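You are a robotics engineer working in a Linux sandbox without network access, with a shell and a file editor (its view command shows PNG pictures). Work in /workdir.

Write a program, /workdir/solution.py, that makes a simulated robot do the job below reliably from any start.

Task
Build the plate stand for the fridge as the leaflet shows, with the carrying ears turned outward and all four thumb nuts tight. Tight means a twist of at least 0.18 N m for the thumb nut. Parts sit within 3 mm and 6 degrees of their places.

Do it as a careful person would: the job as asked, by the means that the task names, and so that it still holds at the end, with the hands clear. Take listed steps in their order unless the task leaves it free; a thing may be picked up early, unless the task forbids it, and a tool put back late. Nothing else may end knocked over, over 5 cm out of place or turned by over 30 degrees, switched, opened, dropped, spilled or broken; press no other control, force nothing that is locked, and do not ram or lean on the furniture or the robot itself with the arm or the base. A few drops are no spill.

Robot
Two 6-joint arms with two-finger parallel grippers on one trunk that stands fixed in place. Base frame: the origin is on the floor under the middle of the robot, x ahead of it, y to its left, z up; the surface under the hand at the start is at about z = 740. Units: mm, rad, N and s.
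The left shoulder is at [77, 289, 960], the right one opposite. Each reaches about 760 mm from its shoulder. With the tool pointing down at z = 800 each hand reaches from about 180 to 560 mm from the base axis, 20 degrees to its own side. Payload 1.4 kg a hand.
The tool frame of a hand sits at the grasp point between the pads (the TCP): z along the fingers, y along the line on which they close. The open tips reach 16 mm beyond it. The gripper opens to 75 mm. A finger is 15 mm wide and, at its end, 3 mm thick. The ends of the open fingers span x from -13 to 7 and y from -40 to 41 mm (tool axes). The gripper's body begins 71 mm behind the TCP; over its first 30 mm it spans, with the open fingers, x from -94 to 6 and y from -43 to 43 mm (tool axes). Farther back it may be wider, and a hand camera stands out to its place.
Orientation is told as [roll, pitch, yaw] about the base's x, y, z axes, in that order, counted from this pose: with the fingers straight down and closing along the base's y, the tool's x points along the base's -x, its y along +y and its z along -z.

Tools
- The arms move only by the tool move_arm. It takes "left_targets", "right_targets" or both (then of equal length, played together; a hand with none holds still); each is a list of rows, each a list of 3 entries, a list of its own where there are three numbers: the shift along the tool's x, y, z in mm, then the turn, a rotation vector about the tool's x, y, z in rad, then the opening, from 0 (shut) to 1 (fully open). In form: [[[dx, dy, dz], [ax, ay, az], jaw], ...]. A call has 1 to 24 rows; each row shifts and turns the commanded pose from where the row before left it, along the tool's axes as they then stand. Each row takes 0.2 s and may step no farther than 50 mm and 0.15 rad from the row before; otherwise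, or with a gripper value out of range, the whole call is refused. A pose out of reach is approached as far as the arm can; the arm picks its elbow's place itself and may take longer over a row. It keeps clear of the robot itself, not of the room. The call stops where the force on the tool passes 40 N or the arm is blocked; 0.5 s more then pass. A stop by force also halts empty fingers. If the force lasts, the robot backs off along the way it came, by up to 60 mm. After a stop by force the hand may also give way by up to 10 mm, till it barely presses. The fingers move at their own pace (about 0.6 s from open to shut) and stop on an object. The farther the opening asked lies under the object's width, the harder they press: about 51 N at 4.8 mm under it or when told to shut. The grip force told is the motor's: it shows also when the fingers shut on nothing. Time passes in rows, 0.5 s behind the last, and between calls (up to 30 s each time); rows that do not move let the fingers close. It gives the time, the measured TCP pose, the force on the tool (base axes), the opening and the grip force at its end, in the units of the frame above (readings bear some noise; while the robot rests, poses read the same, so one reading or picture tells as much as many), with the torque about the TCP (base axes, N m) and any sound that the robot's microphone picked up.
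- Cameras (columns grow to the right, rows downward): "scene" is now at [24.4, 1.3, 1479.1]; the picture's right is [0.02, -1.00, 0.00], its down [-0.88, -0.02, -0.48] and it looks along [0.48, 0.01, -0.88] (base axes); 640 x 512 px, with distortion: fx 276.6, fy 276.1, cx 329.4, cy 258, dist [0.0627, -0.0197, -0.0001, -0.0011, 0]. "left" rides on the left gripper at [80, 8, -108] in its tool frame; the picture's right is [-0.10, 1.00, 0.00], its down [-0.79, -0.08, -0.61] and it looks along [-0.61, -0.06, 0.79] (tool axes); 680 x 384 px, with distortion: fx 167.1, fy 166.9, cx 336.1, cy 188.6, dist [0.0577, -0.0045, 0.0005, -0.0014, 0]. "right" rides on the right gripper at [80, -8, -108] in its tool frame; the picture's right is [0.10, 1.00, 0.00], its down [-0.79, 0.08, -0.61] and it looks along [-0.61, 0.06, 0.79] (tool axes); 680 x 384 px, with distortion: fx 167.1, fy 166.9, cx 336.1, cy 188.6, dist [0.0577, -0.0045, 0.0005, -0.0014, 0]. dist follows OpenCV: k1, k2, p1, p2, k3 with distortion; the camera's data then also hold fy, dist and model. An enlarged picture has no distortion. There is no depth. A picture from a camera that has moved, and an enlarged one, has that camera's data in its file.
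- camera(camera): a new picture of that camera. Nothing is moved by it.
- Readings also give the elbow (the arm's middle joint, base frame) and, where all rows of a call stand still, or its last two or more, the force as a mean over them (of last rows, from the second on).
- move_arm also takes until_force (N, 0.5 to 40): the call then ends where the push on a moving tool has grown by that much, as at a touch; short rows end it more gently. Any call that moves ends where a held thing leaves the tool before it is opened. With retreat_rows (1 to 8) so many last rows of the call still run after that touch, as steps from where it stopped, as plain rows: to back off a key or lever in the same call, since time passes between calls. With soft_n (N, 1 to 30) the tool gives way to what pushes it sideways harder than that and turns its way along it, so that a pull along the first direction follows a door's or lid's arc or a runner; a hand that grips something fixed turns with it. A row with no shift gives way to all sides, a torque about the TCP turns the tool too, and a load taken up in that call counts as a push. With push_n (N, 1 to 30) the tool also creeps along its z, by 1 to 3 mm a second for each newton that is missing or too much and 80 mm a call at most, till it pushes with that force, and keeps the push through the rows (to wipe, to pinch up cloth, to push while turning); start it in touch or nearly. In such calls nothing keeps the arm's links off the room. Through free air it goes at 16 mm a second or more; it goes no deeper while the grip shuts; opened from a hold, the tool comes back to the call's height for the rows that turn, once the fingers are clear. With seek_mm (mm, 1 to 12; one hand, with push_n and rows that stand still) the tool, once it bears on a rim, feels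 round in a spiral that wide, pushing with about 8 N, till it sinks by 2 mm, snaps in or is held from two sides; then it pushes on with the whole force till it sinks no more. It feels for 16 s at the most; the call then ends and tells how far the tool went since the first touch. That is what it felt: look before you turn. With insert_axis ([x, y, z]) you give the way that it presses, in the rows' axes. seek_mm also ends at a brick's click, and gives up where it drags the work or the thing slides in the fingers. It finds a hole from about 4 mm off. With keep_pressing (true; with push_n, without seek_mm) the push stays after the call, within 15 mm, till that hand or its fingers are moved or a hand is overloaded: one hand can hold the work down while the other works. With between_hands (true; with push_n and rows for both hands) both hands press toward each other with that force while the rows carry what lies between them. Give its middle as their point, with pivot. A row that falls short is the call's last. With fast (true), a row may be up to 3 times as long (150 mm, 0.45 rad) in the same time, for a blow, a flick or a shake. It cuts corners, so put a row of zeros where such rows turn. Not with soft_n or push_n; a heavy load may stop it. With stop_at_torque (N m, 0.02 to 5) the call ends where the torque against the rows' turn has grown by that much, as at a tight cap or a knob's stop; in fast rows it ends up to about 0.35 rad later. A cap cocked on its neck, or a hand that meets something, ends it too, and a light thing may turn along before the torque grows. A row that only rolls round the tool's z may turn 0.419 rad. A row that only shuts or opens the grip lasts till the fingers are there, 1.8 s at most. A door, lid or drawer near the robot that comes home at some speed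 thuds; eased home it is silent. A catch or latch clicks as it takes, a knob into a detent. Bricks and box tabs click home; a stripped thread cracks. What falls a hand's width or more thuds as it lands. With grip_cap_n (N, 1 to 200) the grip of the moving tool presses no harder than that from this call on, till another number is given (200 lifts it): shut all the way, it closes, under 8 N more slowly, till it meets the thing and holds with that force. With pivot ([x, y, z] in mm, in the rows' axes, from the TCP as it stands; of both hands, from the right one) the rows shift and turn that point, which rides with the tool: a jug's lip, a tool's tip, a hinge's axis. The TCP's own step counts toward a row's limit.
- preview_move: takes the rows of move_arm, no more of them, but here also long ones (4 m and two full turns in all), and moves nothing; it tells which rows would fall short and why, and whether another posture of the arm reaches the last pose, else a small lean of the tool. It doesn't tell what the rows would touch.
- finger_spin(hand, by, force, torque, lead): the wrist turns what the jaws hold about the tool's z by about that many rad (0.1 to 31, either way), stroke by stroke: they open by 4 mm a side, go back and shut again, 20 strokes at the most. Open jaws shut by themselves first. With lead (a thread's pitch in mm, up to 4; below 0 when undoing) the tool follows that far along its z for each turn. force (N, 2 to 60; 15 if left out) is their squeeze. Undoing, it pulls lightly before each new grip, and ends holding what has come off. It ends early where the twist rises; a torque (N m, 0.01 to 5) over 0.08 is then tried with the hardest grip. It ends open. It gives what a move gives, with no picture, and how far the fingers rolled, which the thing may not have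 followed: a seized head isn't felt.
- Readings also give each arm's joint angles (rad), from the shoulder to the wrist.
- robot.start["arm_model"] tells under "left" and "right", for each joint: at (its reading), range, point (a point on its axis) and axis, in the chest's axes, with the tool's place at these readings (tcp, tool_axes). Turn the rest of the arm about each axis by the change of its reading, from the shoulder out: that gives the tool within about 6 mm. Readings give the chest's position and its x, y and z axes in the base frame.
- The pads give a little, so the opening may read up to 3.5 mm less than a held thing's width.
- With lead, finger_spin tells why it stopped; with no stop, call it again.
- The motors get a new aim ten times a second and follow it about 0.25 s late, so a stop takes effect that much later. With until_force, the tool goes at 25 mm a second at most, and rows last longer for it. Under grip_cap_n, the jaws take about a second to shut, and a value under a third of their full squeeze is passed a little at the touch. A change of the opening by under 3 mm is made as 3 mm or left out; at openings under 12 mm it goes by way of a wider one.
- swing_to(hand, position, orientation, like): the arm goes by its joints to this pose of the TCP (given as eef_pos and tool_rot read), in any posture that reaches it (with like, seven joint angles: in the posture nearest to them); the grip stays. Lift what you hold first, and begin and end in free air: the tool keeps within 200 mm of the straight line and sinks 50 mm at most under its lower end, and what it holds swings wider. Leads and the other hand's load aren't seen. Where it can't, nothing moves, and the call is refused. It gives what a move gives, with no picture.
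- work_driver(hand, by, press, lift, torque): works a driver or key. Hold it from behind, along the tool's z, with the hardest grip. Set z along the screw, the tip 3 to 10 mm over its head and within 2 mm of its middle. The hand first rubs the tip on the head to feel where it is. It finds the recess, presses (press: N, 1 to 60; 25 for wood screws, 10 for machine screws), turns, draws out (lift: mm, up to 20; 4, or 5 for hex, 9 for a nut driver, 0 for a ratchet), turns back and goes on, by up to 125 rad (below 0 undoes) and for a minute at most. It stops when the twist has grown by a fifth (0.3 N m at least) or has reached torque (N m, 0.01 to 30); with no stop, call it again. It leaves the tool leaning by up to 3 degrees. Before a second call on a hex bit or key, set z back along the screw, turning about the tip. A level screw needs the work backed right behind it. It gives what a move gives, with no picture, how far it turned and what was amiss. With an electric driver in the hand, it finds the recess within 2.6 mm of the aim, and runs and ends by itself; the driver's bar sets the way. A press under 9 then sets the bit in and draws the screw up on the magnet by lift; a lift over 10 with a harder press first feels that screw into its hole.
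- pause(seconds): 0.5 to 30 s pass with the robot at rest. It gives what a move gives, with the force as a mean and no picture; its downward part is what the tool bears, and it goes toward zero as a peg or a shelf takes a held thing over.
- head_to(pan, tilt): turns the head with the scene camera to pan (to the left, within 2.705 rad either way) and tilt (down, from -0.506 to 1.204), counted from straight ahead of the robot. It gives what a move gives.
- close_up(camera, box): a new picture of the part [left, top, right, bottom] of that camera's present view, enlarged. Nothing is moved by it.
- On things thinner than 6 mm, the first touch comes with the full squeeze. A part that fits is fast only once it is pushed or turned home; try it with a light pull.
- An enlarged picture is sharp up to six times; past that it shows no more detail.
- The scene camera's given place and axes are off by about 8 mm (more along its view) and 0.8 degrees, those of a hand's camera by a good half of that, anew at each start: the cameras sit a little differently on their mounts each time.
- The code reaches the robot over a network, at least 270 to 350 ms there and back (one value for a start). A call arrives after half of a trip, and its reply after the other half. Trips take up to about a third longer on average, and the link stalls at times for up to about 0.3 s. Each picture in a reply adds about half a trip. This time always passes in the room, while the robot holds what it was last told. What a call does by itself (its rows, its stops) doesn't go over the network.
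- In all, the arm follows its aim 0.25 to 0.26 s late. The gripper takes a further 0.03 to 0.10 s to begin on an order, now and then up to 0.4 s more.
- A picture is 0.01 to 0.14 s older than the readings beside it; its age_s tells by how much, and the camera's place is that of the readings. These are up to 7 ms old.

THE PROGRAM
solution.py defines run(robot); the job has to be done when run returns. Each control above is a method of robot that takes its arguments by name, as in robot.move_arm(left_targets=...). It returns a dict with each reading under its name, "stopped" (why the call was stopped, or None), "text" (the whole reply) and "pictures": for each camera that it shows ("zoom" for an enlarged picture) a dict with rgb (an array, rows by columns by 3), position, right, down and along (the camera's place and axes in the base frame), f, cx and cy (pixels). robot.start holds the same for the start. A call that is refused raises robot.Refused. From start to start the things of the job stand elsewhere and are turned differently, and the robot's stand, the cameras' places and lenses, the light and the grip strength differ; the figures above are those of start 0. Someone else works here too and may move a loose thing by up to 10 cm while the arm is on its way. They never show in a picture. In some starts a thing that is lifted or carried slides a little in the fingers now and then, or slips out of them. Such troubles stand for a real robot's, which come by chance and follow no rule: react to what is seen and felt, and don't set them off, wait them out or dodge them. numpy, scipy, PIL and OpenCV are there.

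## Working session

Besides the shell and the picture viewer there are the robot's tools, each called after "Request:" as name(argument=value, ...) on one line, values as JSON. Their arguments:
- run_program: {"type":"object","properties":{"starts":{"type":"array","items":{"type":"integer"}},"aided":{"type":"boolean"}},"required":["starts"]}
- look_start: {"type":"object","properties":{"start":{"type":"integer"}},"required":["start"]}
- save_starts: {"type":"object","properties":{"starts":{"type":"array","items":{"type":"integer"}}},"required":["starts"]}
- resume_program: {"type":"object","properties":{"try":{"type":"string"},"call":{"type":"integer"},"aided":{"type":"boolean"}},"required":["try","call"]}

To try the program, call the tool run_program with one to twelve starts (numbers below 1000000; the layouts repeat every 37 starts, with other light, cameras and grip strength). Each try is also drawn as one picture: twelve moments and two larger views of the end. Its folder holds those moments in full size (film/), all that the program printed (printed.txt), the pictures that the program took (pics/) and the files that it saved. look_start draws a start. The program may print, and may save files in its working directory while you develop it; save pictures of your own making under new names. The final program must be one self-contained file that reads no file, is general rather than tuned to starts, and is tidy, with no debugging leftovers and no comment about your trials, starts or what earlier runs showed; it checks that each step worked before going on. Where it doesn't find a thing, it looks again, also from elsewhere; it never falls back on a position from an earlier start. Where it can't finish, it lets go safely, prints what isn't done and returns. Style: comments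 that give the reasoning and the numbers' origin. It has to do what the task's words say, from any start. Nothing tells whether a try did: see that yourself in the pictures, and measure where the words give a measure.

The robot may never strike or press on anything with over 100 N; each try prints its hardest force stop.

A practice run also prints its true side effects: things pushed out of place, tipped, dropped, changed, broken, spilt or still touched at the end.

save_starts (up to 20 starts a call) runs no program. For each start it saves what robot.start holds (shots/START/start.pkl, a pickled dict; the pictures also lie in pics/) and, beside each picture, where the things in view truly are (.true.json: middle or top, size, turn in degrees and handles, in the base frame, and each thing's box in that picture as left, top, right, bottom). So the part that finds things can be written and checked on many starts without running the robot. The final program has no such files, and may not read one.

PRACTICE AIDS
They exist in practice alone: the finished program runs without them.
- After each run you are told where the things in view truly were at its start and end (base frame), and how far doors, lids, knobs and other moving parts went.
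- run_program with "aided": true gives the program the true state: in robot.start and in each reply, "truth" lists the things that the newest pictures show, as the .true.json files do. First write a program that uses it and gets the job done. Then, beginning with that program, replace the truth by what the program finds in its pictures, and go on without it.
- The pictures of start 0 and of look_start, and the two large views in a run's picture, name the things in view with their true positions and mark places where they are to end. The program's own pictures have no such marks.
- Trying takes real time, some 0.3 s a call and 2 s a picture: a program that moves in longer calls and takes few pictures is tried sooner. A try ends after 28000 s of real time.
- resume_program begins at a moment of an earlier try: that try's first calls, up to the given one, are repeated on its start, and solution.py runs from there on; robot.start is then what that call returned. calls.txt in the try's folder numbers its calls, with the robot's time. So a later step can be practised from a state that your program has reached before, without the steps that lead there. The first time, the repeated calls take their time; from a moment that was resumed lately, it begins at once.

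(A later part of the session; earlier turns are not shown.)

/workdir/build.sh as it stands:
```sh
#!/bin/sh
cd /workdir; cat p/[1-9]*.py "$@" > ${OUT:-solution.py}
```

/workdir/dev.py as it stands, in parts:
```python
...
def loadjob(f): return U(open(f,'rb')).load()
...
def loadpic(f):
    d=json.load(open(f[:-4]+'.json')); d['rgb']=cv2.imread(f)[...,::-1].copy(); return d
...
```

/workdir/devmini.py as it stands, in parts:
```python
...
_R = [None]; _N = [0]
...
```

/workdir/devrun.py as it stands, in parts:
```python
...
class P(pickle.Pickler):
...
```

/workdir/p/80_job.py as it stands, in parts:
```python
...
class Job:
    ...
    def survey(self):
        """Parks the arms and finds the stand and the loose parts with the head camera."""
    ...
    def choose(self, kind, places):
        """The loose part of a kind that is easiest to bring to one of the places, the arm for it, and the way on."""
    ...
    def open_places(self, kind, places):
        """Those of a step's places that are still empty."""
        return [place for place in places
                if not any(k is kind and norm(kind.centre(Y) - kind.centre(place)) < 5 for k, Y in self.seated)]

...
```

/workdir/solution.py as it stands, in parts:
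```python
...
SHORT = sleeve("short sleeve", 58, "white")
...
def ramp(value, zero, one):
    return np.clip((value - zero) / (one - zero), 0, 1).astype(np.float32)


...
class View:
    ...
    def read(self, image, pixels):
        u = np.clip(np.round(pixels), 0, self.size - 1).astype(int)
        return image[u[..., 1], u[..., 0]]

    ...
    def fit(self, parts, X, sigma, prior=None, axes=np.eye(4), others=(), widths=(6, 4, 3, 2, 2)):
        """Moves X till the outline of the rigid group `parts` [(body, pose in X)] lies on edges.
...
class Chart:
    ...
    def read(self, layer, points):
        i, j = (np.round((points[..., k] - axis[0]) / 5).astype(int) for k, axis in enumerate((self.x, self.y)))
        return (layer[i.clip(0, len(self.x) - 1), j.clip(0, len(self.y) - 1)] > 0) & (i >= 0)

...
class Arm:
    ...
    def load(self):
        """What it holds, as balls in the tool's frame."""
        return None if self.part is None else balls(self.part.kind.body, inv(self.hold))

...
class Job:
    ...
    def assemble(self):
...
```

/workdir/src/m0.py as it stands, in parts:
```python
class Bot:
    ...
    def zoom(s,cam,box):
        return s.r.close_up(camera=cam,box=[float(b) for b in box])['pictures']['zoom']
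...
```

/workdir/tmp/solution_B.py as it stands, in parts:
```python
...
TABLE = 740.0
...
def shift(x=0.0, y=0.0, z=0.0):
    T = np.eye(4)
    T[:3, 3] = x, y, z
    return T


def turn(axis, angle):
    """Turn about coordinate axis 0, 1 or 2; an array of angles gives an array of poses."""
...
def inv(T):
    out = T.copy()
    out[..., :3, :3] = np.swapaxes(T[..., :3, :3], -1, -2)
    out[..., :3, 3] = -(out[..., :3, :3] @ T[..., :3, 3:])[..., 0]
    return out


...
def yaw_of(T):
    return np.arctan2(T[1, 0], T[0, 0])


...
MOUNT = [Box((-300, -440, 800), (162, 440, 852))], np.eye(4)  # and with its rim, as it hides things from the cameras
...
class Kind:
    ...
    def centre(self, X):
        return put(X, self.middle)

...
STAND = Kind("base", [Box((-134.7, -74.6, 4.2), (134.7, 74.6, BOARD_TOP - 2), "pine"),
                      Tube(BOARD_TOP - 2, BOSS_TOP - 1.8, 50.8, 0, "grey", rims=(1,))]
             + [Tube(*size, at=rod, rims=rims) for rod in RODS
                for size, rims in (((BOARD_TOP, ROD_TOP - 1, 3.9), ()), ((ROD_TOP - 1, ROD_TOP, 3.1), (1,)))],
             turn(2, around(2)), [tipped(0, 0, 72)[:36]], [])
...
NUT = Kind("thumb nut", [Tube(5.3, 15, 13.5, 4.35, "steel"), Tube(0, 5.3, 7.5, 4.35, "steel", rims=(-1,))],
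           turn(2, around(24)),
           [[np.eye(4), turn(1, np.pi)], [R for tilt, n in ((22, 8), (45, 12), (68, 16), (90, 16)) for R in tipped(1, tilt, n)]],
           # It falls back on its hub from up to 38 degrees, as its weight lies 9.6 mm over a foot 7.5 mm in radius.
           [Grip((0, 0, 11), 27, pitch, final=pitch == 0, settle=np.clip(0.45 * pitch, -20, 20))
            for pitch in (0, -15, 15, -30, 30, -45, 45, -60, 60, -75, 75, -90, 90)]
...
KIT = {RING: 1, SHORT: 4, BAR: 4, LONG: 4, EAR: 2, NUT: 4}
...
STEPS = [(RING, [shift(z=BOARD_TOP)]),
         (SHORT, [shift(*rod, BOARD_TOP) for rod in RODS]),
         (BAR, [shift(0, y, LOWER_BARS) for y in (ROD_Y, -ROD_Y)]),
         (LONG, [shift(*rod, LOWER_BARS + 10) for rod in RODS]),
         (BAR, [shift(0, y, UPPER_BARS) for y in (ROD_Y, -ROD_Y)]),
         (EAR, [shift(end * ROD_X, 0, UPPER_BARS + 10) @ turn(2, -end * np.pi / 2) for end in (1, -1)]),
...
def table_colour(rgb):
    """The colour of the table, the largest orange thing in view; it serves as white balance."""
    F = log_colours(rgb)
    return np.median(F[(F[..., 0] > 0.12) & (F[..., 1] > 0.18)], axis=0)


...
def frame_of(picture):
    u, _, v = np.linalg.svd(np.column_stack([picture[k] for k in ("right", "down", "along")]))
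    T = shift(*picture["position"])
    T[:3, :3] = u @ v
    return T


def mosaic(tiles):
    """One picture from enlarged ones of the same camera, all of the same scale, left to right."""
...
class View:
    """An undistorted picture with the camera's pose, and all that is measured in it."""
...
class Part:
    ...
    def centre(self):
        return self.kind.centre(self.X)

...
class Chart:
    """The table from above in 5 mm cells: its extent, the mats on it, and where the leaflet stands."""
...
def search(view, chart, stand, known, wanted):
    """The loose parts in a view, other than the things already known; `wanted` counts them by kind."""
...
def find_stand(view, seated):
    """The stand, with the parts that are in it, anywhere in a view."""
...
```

View /workdir/o.png

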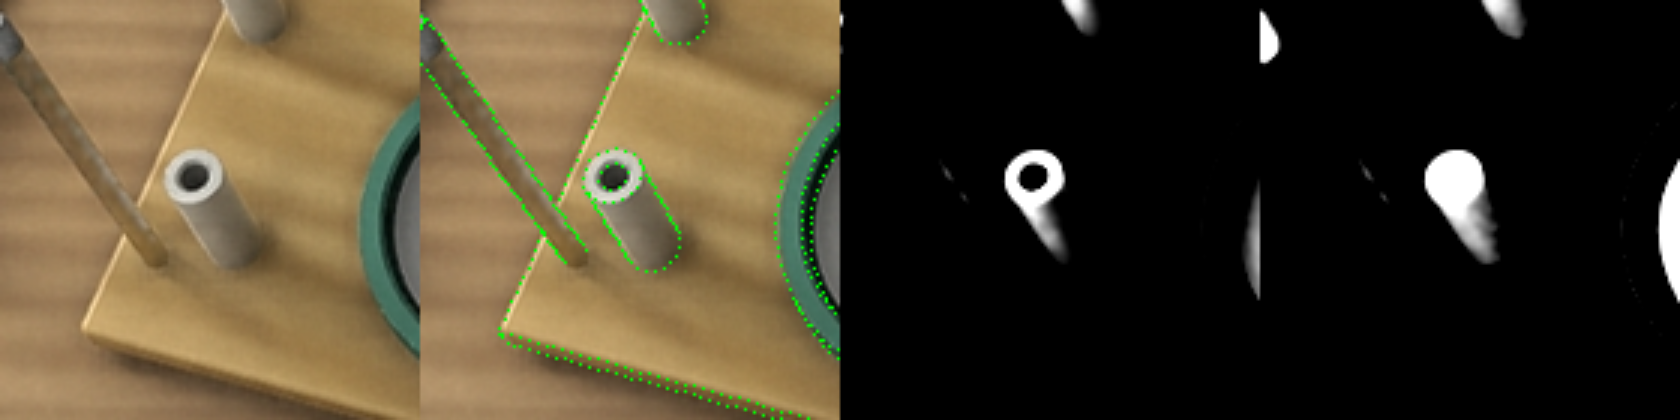

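```bash
cd /workdir; cp -r p p_bak12; cp solution.py tmp/solution_C0.py; f=$(grep -l "^def merit" p/[1-9]*.py); python3 - "$f" <<'E'
import sys
f=sys.argv[1]; s=open(f).read()
old='''    good = fit.good * max(0.8 * close, ramp(fit.colour, 0.4, 0.8)) * ramp(share, 0.1, 0.6)
'''
new='''    # On the pine board only a white sleeve's top stays white, a third of what shows; then the outline has to be flawless.
    tinted = (kind is SHORT) * ramp(fit.good, 0.82, 0.92) * ramp(fit.colour, 0.15, 0.3)
    good = fit.good * max(0.8 * max(close, tinted), ramp(fit.colour, 0.4, 0.8)) * ramp(share, 0.1, 0.6)
'''
assert old in s; open(f,'w').write(s.replace(old,new))
E
./build.sh; head -30 dev.py; cat devrun.py | head -70; cat t_sv3.py | head -40; nproc; ls -d runs/03[1-7]_* | wc -l
```

```text
import glob,time,pickle,sys,re
for _f in sorted(glob.glob('/workdir/p/[1-9]*.py')): exec(compile(open(_f).read(),_f,'exec'))
from data import *
np.set_printoptions(precision=2,suppress=True,linewidth=170)
def draw(v,things,im=None,col=(0,255,0),others=(),k=1):
    if im is None: im=cv2.resize(v.rgb,None,fx=k,fy=k,interpolation=cv2.INTER_CUBIC)[...,::-1].copy()
    for u in v.outline(things,others,gap=3)[1]: cv2.circle(im,tuple(np.round((u+.5)*k-.5).astype(int)),0 if k==1 else 1,col,-1)
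    return im
def grid(ims,cols,f,scale=1):
    h=max(i.shape[0] for i in ims);w=max(i.shape[1] for i in ims); M=np.zeros((h*((len(ims)+cols-1)//cols),w*cols,3),np.uint8)
    for n,i in enumerate(ims): M[n//cols*h:n//cols*h+i.shape[0],n%cols*w:n%cols*w+i.shape[1]]=i
    cv2.imwrite(f,M if scale==1 else cv2.resize(M,None,fx=scale,fy=scale,interpolation=cv2.INTER_AREA))
def frames(run,pat):
    """(call, picture file, line) for logged lines"""
    calls=[l.split() for l in open(f'runs/{run}/calls.txt')]; shots=[int(c[0]) for c in calls if c[-1]=='close_up']
    files=dict(zip(shots,sorted(glob.glob(f'runs/{run}/pics/*zoom.png'))))
    for l in open(f'runs/{run}/log.txt'):
        m=re.match(r'\[(\d+) t\d+\]\s*'+pat,l)
        if m: yield int(m[1]),files[int(m[1])],l
KINDS={k.name:k for k in [STAND,*KIT]}
class U(pickle.Unpickler):
    def persistent_load(s,i): return None if i=='robot' else globals()[i[6:]] if i.startswith('class ') else KINDS[i]
    def find_class(s,m,n): return globals()[n] if 'run_path' in m else super().find_class(m,n)
def loadjob(f): return U(open(f,'rb')).load()
def dumped(run,*names):
    files=sorted(glob.glob(f'runs/{run}/pics/*zoom.png')); f=open(f'runs/{run}/frames.pkl','rb')
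    while True:
        try: d=pickle.load(f)
        except EOFError: return
        if d['name'] in names: d['file']=files[d['pic']-1]; d['things']=[(KINDS[k],X) for k,X in d['things']]; yield d


# ======================= development wrapper
import os, re, pickle, time, traceback, glob
np.set_printoptions(precision=2, suppress=True, linewidth=200)
LOG = open("log.txt", "a", buffering=1)
FRAMES = open("frames.pkl", "ab")
os.makedirs("ov", exist_ok=True); os.makedirs("st", exist_ok=True)
DEV = dict(calls=0, pics=0, view=None, t=0, truth=[], depth=0, fits=[])
def log(*a): print(f"[{DEV['calls']} t{DEV['t']:.0f}]" + " " * DEV["depth"], *a, file=LOG)
class Spy:
    def __init__(s, r): s.r = r; s.start = r.start; s.Refused = r.Refused
    def __getattr__(s, n):
        def f(**k):
            DEV["calls"] += 1
            if DEV["calls"] > DEV.get("cap", 1080): raise RuntimeError("cap")
            try: r = getattr(s.r, n)(**k)
            except s.Refused as e: log("REFUSED", n, e); raise
            DEV["t"] = r.get("time", DEV["t"])
            if r.get("truth"): DEV["truth"] = r["truth"]
            DEV["text"] = r.get("text", "")
            if n == "close_up": DEV["pics"] += 1
            if r.get("stopped") or n in ("finger_spin",) or re.search("sound|hear|thud|crack|click", r.get("text", "")) or "seek_mm" in k: log("TEXT", n, re.sub(r"(left|right)_(joint|elbow|tool_rot).*\n|chest.*\n|head pan.*", "", r["text"]).replace("\n", " | ")[:900])
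            return r
        return f
_vi = View.__init__
def _view_init(s, *a, **k): _vi(s, *a, **k); DEV["view"] = s; DEV["fits"] = []
View.__init__ = _view_init
_vf = View.fit
def _view_fit(s, *a, **k): f = _vf(s, *a, **k); DEV["fits"].append(f.good); return f
View.fit = _view_fit
def overlay(name, things, others=(), **more):
    v = DEV["view"]; bodies = {id(k.body): k.name for k in [STAND, *KIT]}
    pickle.dump(dict(name=name, call=DEV["calls"], pic=DEV["pics"], camera=v.camera, screens=[X for _, X in v.screens], truth=DEV["truth"], things=[(bodies[id(b)], X) for b, X in things], **more), FRAMES); FRAMES.flush()
    v = DEV["view"]; im = v.rgb[..., ::-1].copy()
    for t in things:
        for u in v.outline([t], [o for o in [*things, *others] if o is not t], gap=4)[1]: cv2.circle(im, tuple(np.round(u).astype(int)), 0, (0, 0, 255), -1)
    cv2.imwrite(f"ov/{DEV['calls']:04d}_{name}.jpg", im, [1, 92])
TN = {"base": "plate stand base", "ring": "plate ring", "bar": "plate bar", "ear": "carrying ear"}
def vs_truth(kind, X):
    c = put(X, (0, 0, 96)) if kind is STAND else kind.centre(X)
    T = [t for t in DEV["truth"] if t["name"] == TN.get(kind.name, kind.name)]
    if not T: return ""
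    t = min(T, key=lambda t: norm(c - t["centre"]))
    return f"err {c - t['centre']} tilt {t.get('tilt')} dyaw {(np.degrees(yaw_of(X)) - t['yaw'] + 45) % 90 - 45:.1f}"
def true_miss(kind, stand, X):
    """estimated minus true place of a part relative to the stand"""
    out = []
    for name, c in ((TN.get(kind.name, kind.name), kind.centre(stand @ X)), (TN["base"], put(stand, (0, 0, 96)))):
        T = [t for t in DEV["truth"] if t["name"] == name]
        if not T: return ""
        t = min(T, key=lambda t: norm(c - t["centre"])); out.append((c - t["centre"], t))
    return f"BIAS {stand[:3, :3].T @ (out[0][0] - out[1][0])} truetilt {out[0][1].get('tilt')}"
def wrap(cls, name, after=None, before=None):
    f = getattr(cls, name)
    def g(s, *a, **k):
        if before: before(s, *a, **k)
        DEV["depth"] += 1
        try: r = f(s, *a, **k)
        except SETBACKS as e:
            if not hasattr(e, "told"):
                if not isinstance(e, Trouble): log("TROUBLE ARITH", traceback.format_exc())
                e.told = 1; log("TROUBLE in", name, e, np.array(DEV["fits"][-6:]))
                if name.startswith("see"): overlay("bad_" + name, [])
            raise
        finally: DEV["depth"] -= 1
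        if after:
            try: after(s, r, *a, **k)
            except Exception: log("devfail", traceback.format_exc())
        return r
exec(open('/workdir/dev.py').read())
for run in sys.argv[1:]:
    t0=time.time(); P=mosaic([loadpic(f) for f in sorted(glob.glob(f'runs/{run}/pics/*zoom.png'))[:3]]); white=table_colour(P['rgb'])
    v=View(P,frame_of(P),white,[MOUNT]); B=find_stand(v,[]).X; print('z %.0f'%B[2,3],end=' '); L=shift(*B[:2,3],TABLE)@turn(2,yaw_of(B)); v=View(P,L@inv(B)@frame_of(P),white,[MOUNT]); B=L
    chart=Chart(v,[(STAND.body,B)]); parts=search(v,chart,B,[(STAND.body,B)],KIT)
    print(run,'edge',chart.edge,[sum(p.kind is k for p in parts) for k in KIT],[(p.kind.name[:2],*map(int,p.centre[:2]),round(p.good,2)) for p in parts if p.centre[0]<215 or p.good<.62],flush=True)
2
42
```

```bash
cd /workdir; cat > t_130b.py <<'E'
exec(open('/workdir/dev.py').read())
import time
run='037_start130'
for st,ns in ((9,(254,255,256)),(11,(311,312,313)),(13,(355,356,357))):
    J=loadjob(f'runs/{run}/st{st}.pkl')
    class Fake:
        class Refused(Exception): pass
        queue=[]
        def close_up(s,**k): s.queue=s.queue or list(ns); return {'pictures':{'zoom':loadpic(f'runs/{run}/pics/{s.queue.pop(0)}_zoom.png')}}
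    J.rig.robot=Fake(); J.park=lambda a:None; J.rig.call=lambda name,**k: getattr(J.rig.robot,name)(**k)
    J.survey(); print(st,[(p.kind.name[:2],p.centre.round().tolist(),round(p.good,2)) for p in J.parts if p.kind in (SHORT,NUT)])
    t=time.time(); c=J.choose(SHORT,J.open_places(SHORT,STEPS[1][1])); print(' takeable',c and c[1].side,time.time()-t,flush=True)
E
timeout 200 python3 t_130b.py
```

```text
9 [('sh', [306.0, 201.0, 787.0], 0.77), ('th', [215.0, -99.0, 754.0], 0.9), ('th', [304.0, -82.0, 755.0], 0.83), ('th', [282.0, -298.0, 754.0], 0.82), ('th', [374.0, -115.0, 756.0], 0.73)]
 takeable right 3.4571168422698975
11 [('sh', [306.0, 201.0, 787.0], 0.76), ('th', [215.0, -99.0, 754.0], 0.9), ('th', [304.0, -82.0, 755.0], 0.83), ('th', [282.0, -300.0, 753.0], 0.77), ('th', [374.0, -115.0, 756.0], 0.75)]
 takeable right 2.3361642360687256
13 [('sh', [306.0, 201.0, 787.0], np.float64(0.77)), ('th', [215.0, -99.0, 754.0], 0.9), ('th', [304.0, -82.0, 755.0], 0.83), ('th', [374.0, -115.0, 756.0], 0.73), ('th', [283.0, -298.0, 753.0], 0.63)]
 takeable right 3.5489931106567383
```

```bash
cd /workdir; cat > t_130c.py <<'E'
exec(open('/workdir/dev.py').read())
cv2.setNumThreads(1)
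new=merit; src=open('tmp/solution_B.py').read(); i=src.index('def merit'); exec(src[i:src.index('\n\n\n',i)].replace('def merit','def old'))
hits=[]
def merit(view,kind,fit):
    a=new(view,kind,fit)
    if kind is SHORT:
        b=old(view,kind,fit)
        if a-b>0.02: hits.append((SHORT.centre(fit.X).round().tolist(),round(float(fit.good),2),round(float(fit.colour),2),round(b,2),round(a,2)))
    return a
for run in sys.argv[1:]:
  try:
    hits.clear(); P=mosaic([loadpic(f) for f in sorted(glob.glob(f'{run}/pics/*zoom.png'))[:3]]); white=table_colour(P['rgb'])
    v=View(P,frame_of(P),white,[MOUNT]); B=find_stand(v,[]).X; L=shift(*B[:2,3],TABLE)@turn(2,yaw_of(B)); v=View(P,L@inv(B)@frame_of(P),white,[MOUNT]); B=L
    chart=Chart(v,[(STAND.body,B)]); parts=search(v,chart,B,[(STAND.body,B)],{**KIT,SHORT:7,NUT:0})
    print(run[5:],[round(p.good,2) for p in parts if p.kind is SHORT],hits,flush=True)
  except Exception as e: print(run,'ERR',e)
E
R=$(ls -d runs/03[1257]_*); export OMP_NUM_THREADS=1 OPENBLAS_NUM_THREADS=1
(timeout 170 python3 t_130c.py $(echo "$R" | awk 'NR%2') > a0.txt &  timeout 170 python3 t_130c.py $(echo "$R" | awk 'NR%2==0') > a1.txt; wait); cat a0.txt a1.txt; tail -45 devrun.py; sed -n 205,226p runs/037_start130/calls.txt
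```

```text
031_start26 [0.98, 0.98, 0.95, 0.93] []
031_start28 [0.96, 0.96, 0.95, 0.95] []
031_start30 [1.0, 1.0, 0.96, 0.96] []
031_start32 [1.0, 0.98, 0.98, 0.95, 0.51] []
031_start34 [0.98, 0.98, 0.96, 0.95] []
031_start36 [0.98, 0.98, 0.96, 0.95] []
032_start101 [1.0, 0.98, 0.96, 0.91] []
032_start106 [1.0, 1.0, 0.96, 0.95] []
032_start76 [0.98, 0.93, 0.91, 0.91] []
032_start85 [1.0, 0.96, 0.96, 0.96] []
032_start90 [0.94, 0.94, 0.94, 0.91] []
032_start97 [1.0, 0.96, 0.96, 0.91] []
035_start112 [1.0, 1.0, 0.95, 0.51] []
035_start115 [1.0, 1.0, 0.93, 0.91] []
035_start118 [1.0, 1.0, 0.96, 0.95] []
031_start27 [0.98, 0.95, 0.93, 0.92] []
031_start29 [1.0, 0.96, 0.95, 0.91] []
031_start31 [0.98, 0.94, 0.91, 0.88] []
031_start33 [1.0, 0.95, 0.95, 0.87] []
031_start35 [1.0, 0.98, 0.93, 0.93] []
031_start95 [0.98, 0.96, 0.93, 0.93] []
032_start105 [0.98, 0.95, 0.93, 0.93] []
runs/032_start110 ERR list index out of range
032_start80 [0.96, 0.95, 0.94, 0.93] []
032_start89 [0.98, 0.98, 0.96, 0.93] []
032_start96 [0.97, 0.96, 0.95, 0.95] []
032_start99 [1.0, 0.95, 0.92, 0.82] []
035_start114 [0.96, 0.96, 0.94, 0.91] []
035_start116 [1.0, 1.0, 0.93, 0.91] []
035_start119 [0.98, 0.96, 0.91, 0.71] []
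035_start121 [1.0, 1.0, 0.98, 0.96] []
035_start124 [0.96, 0.96, 0.94, 0.91] []
def a_feel(s, r, arm, X, radius): log("feel", radius, "off", (put(arm.pose @ inv(arm.hold), arm.part.kind.holes) - put(X, arm.part.kind.holes)).ravel(), "F", force(arm))
wrap(Job, "feel_down", a_feel)
def _view_fit2(s, *a, **k): f = _view_fit(s, *a, **k); DEV["fit"] = f; return f
View.fit = _view_fit2
def a_seated(s, r, arm, kind, Y):
    f = DEV["fit"]; log("SEATED" if r is not None else "SEATED NOT", kind.name, "good %.2f n %d" % (f.good, f.count), x6(inv(s.cal.stand() @ Y) @ f.X), vs_truth(kind, s.cal.stand() @ Y)); overlay("seated", s.stand_things() + [(kind.body, f.X)])
wrap(Job, "see_seat", a_seated)
wrap(Job, "straight", lambda s, r, arm, T, *a, **k: log("straight", T[:3, 3], "off", (arm.pose - T)[:3, 3], "%.1f deg" % np.degrees(angle_between(T, arm.pose)), "F", force(arm)))
wrap(Job, "travel", lambda s, r, arm, T, *a, **k: log("travel", arm.side, T[:3, 3], "off", (arm.pose - T)[:3, 3]))
wrap(Job, "calibrate", lambda s, r, arm: log("cal", arm.side, (s.cal.x[Calibration.ARM[arm.side]:][:18].reshape(3, 6) * [1, 1, 1, 57, 57, 57]).ravel()))
for n in ("carry_stand", "seat", "put_down", "set_aside", "screw", "let_go", "recover", "hunt", "hand_over", "lower"):
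    if hasattr(Job, n): wrap(Job, n, None, lambda s, *a, n=n, **k: log(n.upper()))
wrap(Job, "pick", lambda s, r, arm, *a: log("picked pitch %.0f" % np.degrees(tilt_of(arm.hold @ DOWN))), lambda s, arm, part, *a: log("PICK", arm.side, part.kind.name, part.centre))
wrap(Arm, "has_strayed", lambda s, r: r and log("TEXT STRAYED", s.side, (s.aim - s.read - s.sag) * 1000, s.read, re.sub(r"(left|right)_(joint|elbow|tool_rot|wrist|opening|gripper).*\n|chest.*\n|head pan.*", "", DEV["text"]).replace("\n", " | ")[:500]))
def a_nut(s, r, arm, X): log("nut", "%.2f" % max(DEV["fits"])); overlay("nut", [(NUT.body, r)])
wrap(Job, "see_nut", a_nut)
wrap(Job, "tighten", lambda s, r, arm, X, *a: log("TEXT TIGHTEN most %.2f at %.2f" % r, put(inv(s.cal.stand()), X[:3, 3])))
wrap(Job, "turn_nut", lambda s, r, arm, X, at, start, end, sq: log("turn %.2f-%.2f" % (start, end), sq, "z %.1f" % (X[2, 3] - TABLE), "tq %.2f" % arm.torque, force(arm), arm.opening))
wrap(Job, "shove", lambda s, r, part: log("TEXT SHOVED", r, part.centre), lambda s, part: log("TEXT SHOVE", part.kind.name, part.centre))
wrap(Job, "take_stock", lambda s, r: log("STOCK done"))
wrap(Job, "give_up", None, lambda s, e: log("TROUBLE GIVE UP", e))
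for n in ("survey", "choose", "make_available", "bring_stand_near", "screw_anew", "begin"): wrap(Job, n)
KINDS = {k.name: k for k in [STAND, *KIT]}
class P(pickle.Pickler):
    def persistent_id(s, o):
        if isinstance(o, Kind): return o.name
        if isinstance(o, Spy): return "robot"
        if isinstance(o, type) and o.__name__ in globals() and o.__module__ == Job.__module__: return "class " + o.__name__
def save_state(s, *a, **k):
    log("STATE saved; cpu %.0f" % time.process_time()); P(open(f"st/{DEV['calls']}.pkl", "wb")).dump(s)
wrap(Job, "advance", None, save_state)
RESUME = None
def run(robot):
    spy = Spy(robot)
    if "experiment" in globals(): experiment(int(os.getcwd().split("start")[-1]))
    try:
        if RESUME:
            class U(pickle.Unpickler):
                def persistent_load(s, i): return spy if i == "robot" else globals()[i[6:]] if i.startswith("class ") else KINDS[i]
            job = U(open(RESUME, "rb")).load(); DEV["calls"] = int(os.path.basename(RESUME)[:-4]); job.assemble()
        else:
            Job(spy).build()
    except Exception:
        log(traceback.format_exc()); print(traceback.format_exc()[-600:])
    log("END cpu %.0f" % time.process_time(), DEV["pics"], "pics")
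205 627.8 s close_up
206 630.1 s move_arm
207 630.4 s close_up
208 635.7 s move_arm
209 637.6 s move_arm
210 637.9 s close_up
211 638.8 s close_up
212 643.8 s move_arm
213 645.1 s move_arm
214 647.8 s move_arm
215 648.1 s close_up
216 649.0 s close_up
217 654.4 s move_arm
218 654.7 s close_up
219 655.3 s close_up
220 655.8 s close_up
221 673.0 s move_arm
222 674.7 s move_arm
223 675.0 s close_up
224 684.3 s move_arm
225 684.7 s close_up
226 694.1 s move_arm
```

```bash
cd /workdir; cp solution.py tmp/solution_C1.py; cat > devres.py <<'E'

def run(robot):
    _R[0] = robot
    kinds = {k.name: k for k in [STAND, *KIT]}
    class U(pickle.Unpickler):
        def persistent_load(s, i): return robot if i == "robot" else globals()[i[6:]] if i.startswith("class ") else kinds[i]
        def find_class(s, m, n): return globals()[n] if "run_path" in m else super().find_class(m, n)
    import time
    job = U(open("/workdir/runs/037_start130/st9.pkl", "rb")).load()
    persist = Job.persist
    def limited(s, step, *a):
        if s.rig.state["time"] > 950: raise RuntimeError("time cap")
        return persist(s, step, *a)
    Job.persist = limited
    job.assemble()
E
./build.sh devmini.py devres.py; python3 -c "import solution; print('ok')"
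```

```text
ok
```

Request:
resume_program(try="037_start130", call=216, aided=true)

```text
start 130: the program crashed; ended at 735 s after 38 calls; force stops 0; side effects: none; picture: runs/038_start130/film.png
truly, at the start (base frame, mm): plate stand base middle [324.0, 112.0, 836.0], turned 3.0 degrees; plate ring middle [255.0, -200.0, 755.0], turned -90.0 degrees; plate bar middle [320.0, 445.0, 762.0], turned -93.0 degrees; plate bar middle [374.0, 442.0, 762.0], turned -93.0 degrees; plate bar middle [480.0, 506.0, 761.0], turned 79.0 degrees; plate bar middle [555.0, 463.0, 746.0], turned 88.0 degrees; carrying ear middle [238.0, 522.0, 764.0], turned -93.0 degrees; carrying ear middle [210.0, 304.0, 754.0], turned 2.0 degrees; short sleeve middle [453.0, -84.0, 777.0], turned 85.0 degrees; long sleeve middle [485.0, -99.0, 787.0], turned -90.0 degrees; short sleeve middle [426.0, 3.0, 769.0], turned -62.0 degrees; long sleeve middle [485.0, -153.0, 787.0], turned -90.0 degrees; short sleeve middle [563.0, -219.0, 769.0], turned -104.0 degrees; long sleeve middle [485.0, -207.0, 787.0], turned -90.0 degrees; short sleeve middle [425.0, -261.0, 777.0], turned -90.0 degrees; long sleeve middle [485.0, -261.0, 787.0], turned -90.0 degrees
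truly, at the end (base frame, mm): plate stand base middle [305.0, 98.0, 836.0], turned 74.0 degrees; plate ring middle [304.0, 97.0, 765.0], turned -156.0 degrees; plate bar middle [320.0, 445.0, 762.0], turned -93.0 degrees; plate bar middle [374.0, 442.0, 762.0], turned -93.0 degrees; plate bar middle [480.0, 506.0, 761.0], turned 79.0 degrees; plate bar middle [555.0, 463.0, 746.0], turned 88.0 degrees; carrying ear middle [238.0, 522.0, 764.0], turned -93.0 degrees; carrying ear middle [210.0, 304.0, 754.0], turned 2.0 degrees; short sleeve middle [293.0, 225.0, 787.0], turned -23.0 degrees; long sleeve middle [485.0, -99.0, 787.0], turned -90.0 degrees; short sleeve middle [380.0, 201.0, 787.0], turned -42.0 degrees; long sleeve middle [485.0, -153.0, 787.0], turned -90.0 degrees; short sleeve middle [316.0, -30.0, 787.0], turned -74.0 degrees; long sleeve middle [485.0, -207.0, 787.0], turned -90.0 degrees; short sleeve middle [229.0, -5.0, 787.0], turned 103.0 degrees; long sleeve middle [485.0, -261.0, 787.0], turned -90.0 degrees
1 make_available t648 [313.  99. 740.] [('lo', 496, -150, 786, 1, 0.94, 0), ('lo', 496, -204, 786, 1, 0.92, 0), ('th', 215, -99, 754, 4, 0.9, 1), ('th', 303, -82, 754, 5, 0.83, 1), ('th', 281, -297, 753, 58, 0.79, 0), ('th', 374, -114, 755, 4, 0.78, 0)]
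2 survey t654 [313.  99. 740.] [('sh', 305, 201, 786, 0, 0.76, 0), ('lo', 496, -205, 786, 1, 0.94, 0), ('lo', 495, -151, 786, 1, 0.92, 0), ('th', 215, -99, 754, 4, 0.9, 1), ('th', 303, -82, 754, 5, 0.83, 1), ('th', 374, -114, 755, 5, 0.67, 0), ('th', 284, -303, 747, 4, 0.57, 0)]
3 survey t733 [313.  99. 740.] [('lo', 496, -205, 786, 1, 0.94, 0), ('lo', 495, -151, 786, 1, 0.92, 0), ('th', 215, -99, 754, 4, 0.9, 1), ('th', 303, -82, 754, 5, 0.83, 1), ('th', 374, -114, 756, 4, 0.76, 0), ('th', 281, -297, 753, 60, 0.75, 0)]
Traceback (most recent call last):
  File "solution.py", line 2946, in run
    job.assemble()
    ~~~~~~~~~~~~^^
  File "solution.py", line 2868, in assemble
    self.persist(self.survey)
    ~~~~~~~~~~~~^^^^^^^^^^^^^
  File "solution.py", line 2944, in limited
    return persist(s, step, *a)
  File "solution.py", line 2859, in persist
    return step(*arguments)
  File "solution.py", line 2928, in _sv2
    if len(s.seated) >= 5: raise RuntimeError("not reproduced")
                           ^^^^^^^^^^^^^^^^^^^^^^^^^^^^^^^^^^^^
RuntimeError: not reproduced
```

```bash
cd /workdir; ./build.sh; cmp solution.py tmp/solution_C1.py && echo same-as-checked; diff tmp/solution_B.py solution.py; mkdir -p /tmp/clean && cp solution.py /tmp/clean/ && (cd /tmp/clean && python3 -c "import solution, inspect; print('imports;', inspect.getsource(solution.run))"); grep -nE "pickle|open\(|truth|RuntimeError|diagnos|wrapper|/workdir|start [0-9]|trial|TODO" solution.py; grep -n "print(" solution.py; grep -nE "^(import|from)" solution.py; awk '{ if (length>m) m=length } END {print "longest line", m}' solution.py
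```

```text
same-as-checked
846c846,848
<     good = fit.good * max(0.8 * close, ramp(fit.colour, 0.4, 0.8)) * ramp(share, 0.1, 0.6)
---
>     # On the pine board only a white sleeve's top stays white, a third of what shows; then the outline has to be flawless.
>     tinted = (kind is SHORT) * ramp(fit.good, 0.82, 0.92) * ramp(fit.colour, 0.15, 0.3)
>     good = fit.good * max(0.8 * max(close, tinted), ramp(fit.colour, 0.4, 0.8)) * ramp(share, 0.1, 0.6)
2553a2556,2557
>                 # What seems to hem it in may be a false sighting; a real thing shows again in the next survey.
>                 self.parts = [p for p in self.parts if p.kind is kind or norm(p.centre - part.centre) > kind.size + 30]
2877a2882,2883
>             # Calibrating moves the head camera's sightings by a centimetre or so; only new ones match a hand's pictures.
>             self.persist(self.survey)
imports; def run(robot):
    Job(robot).build()

2793:        print(f"A thumb nut is tight, with a twist of {most:.2f} N m or more.")
2861:                print(f"Setback: {setback}.")
2890:            print("The plate stand is built, and its four thumb nuts are tight.")
2899:        print(f"Not finished, as {setback}. Still to fit: {', '.join(left) or 'nothing'}.",
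8:import contextlib
9:import copy
10:import functools
11:import itertools
13:import cv2
14:import numpy as np
15:from scipy.sparse.csgraph import dijkstra
16:from scipy.spatial import ConvexHull, cKDTree
17:from scipy.spatial.transform import Rotation
longest line 130
```

View /workdir/runs/038_start130/film.png

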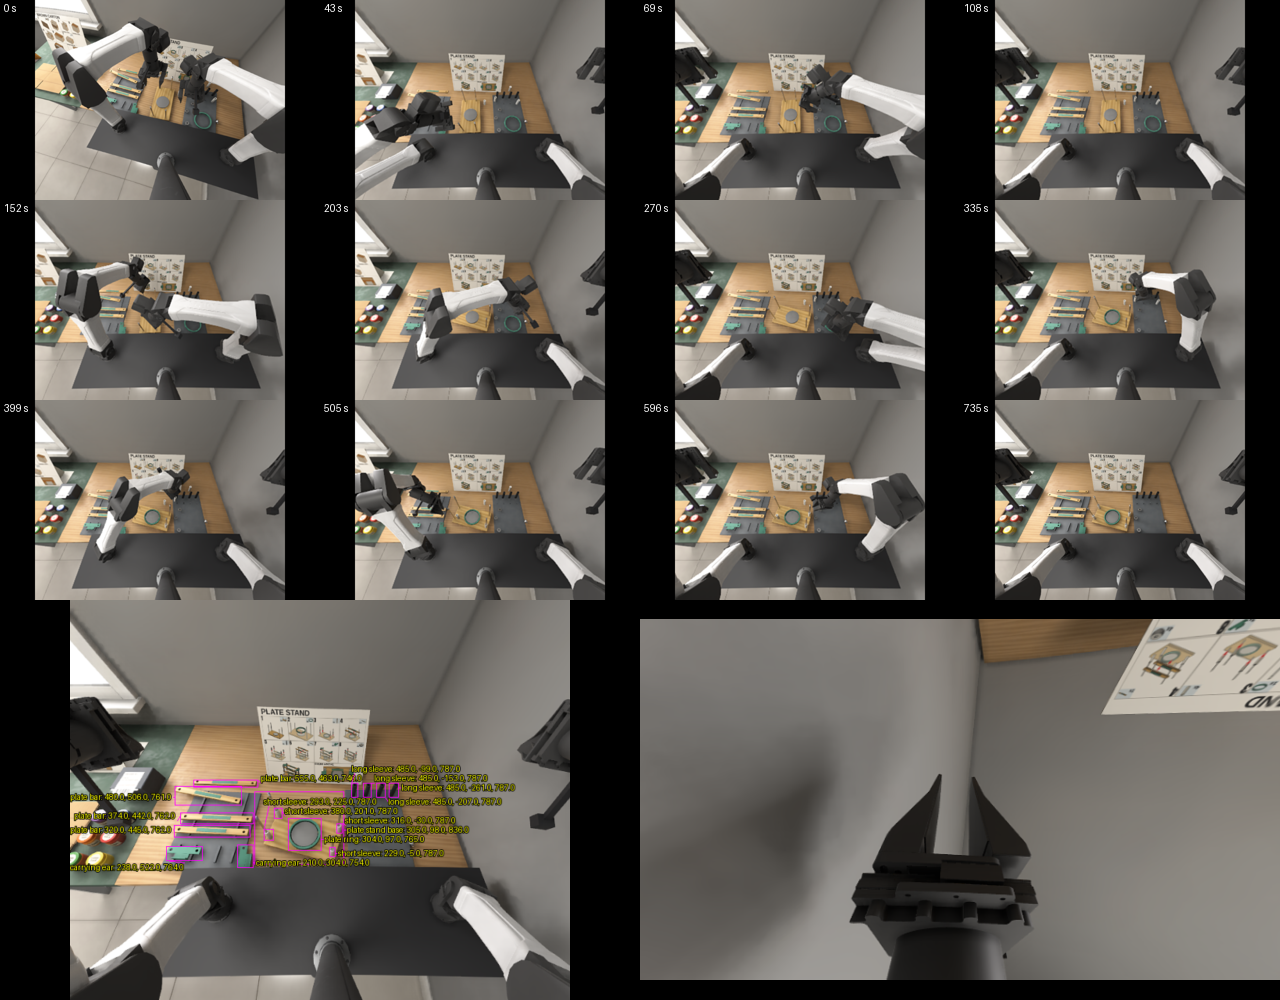

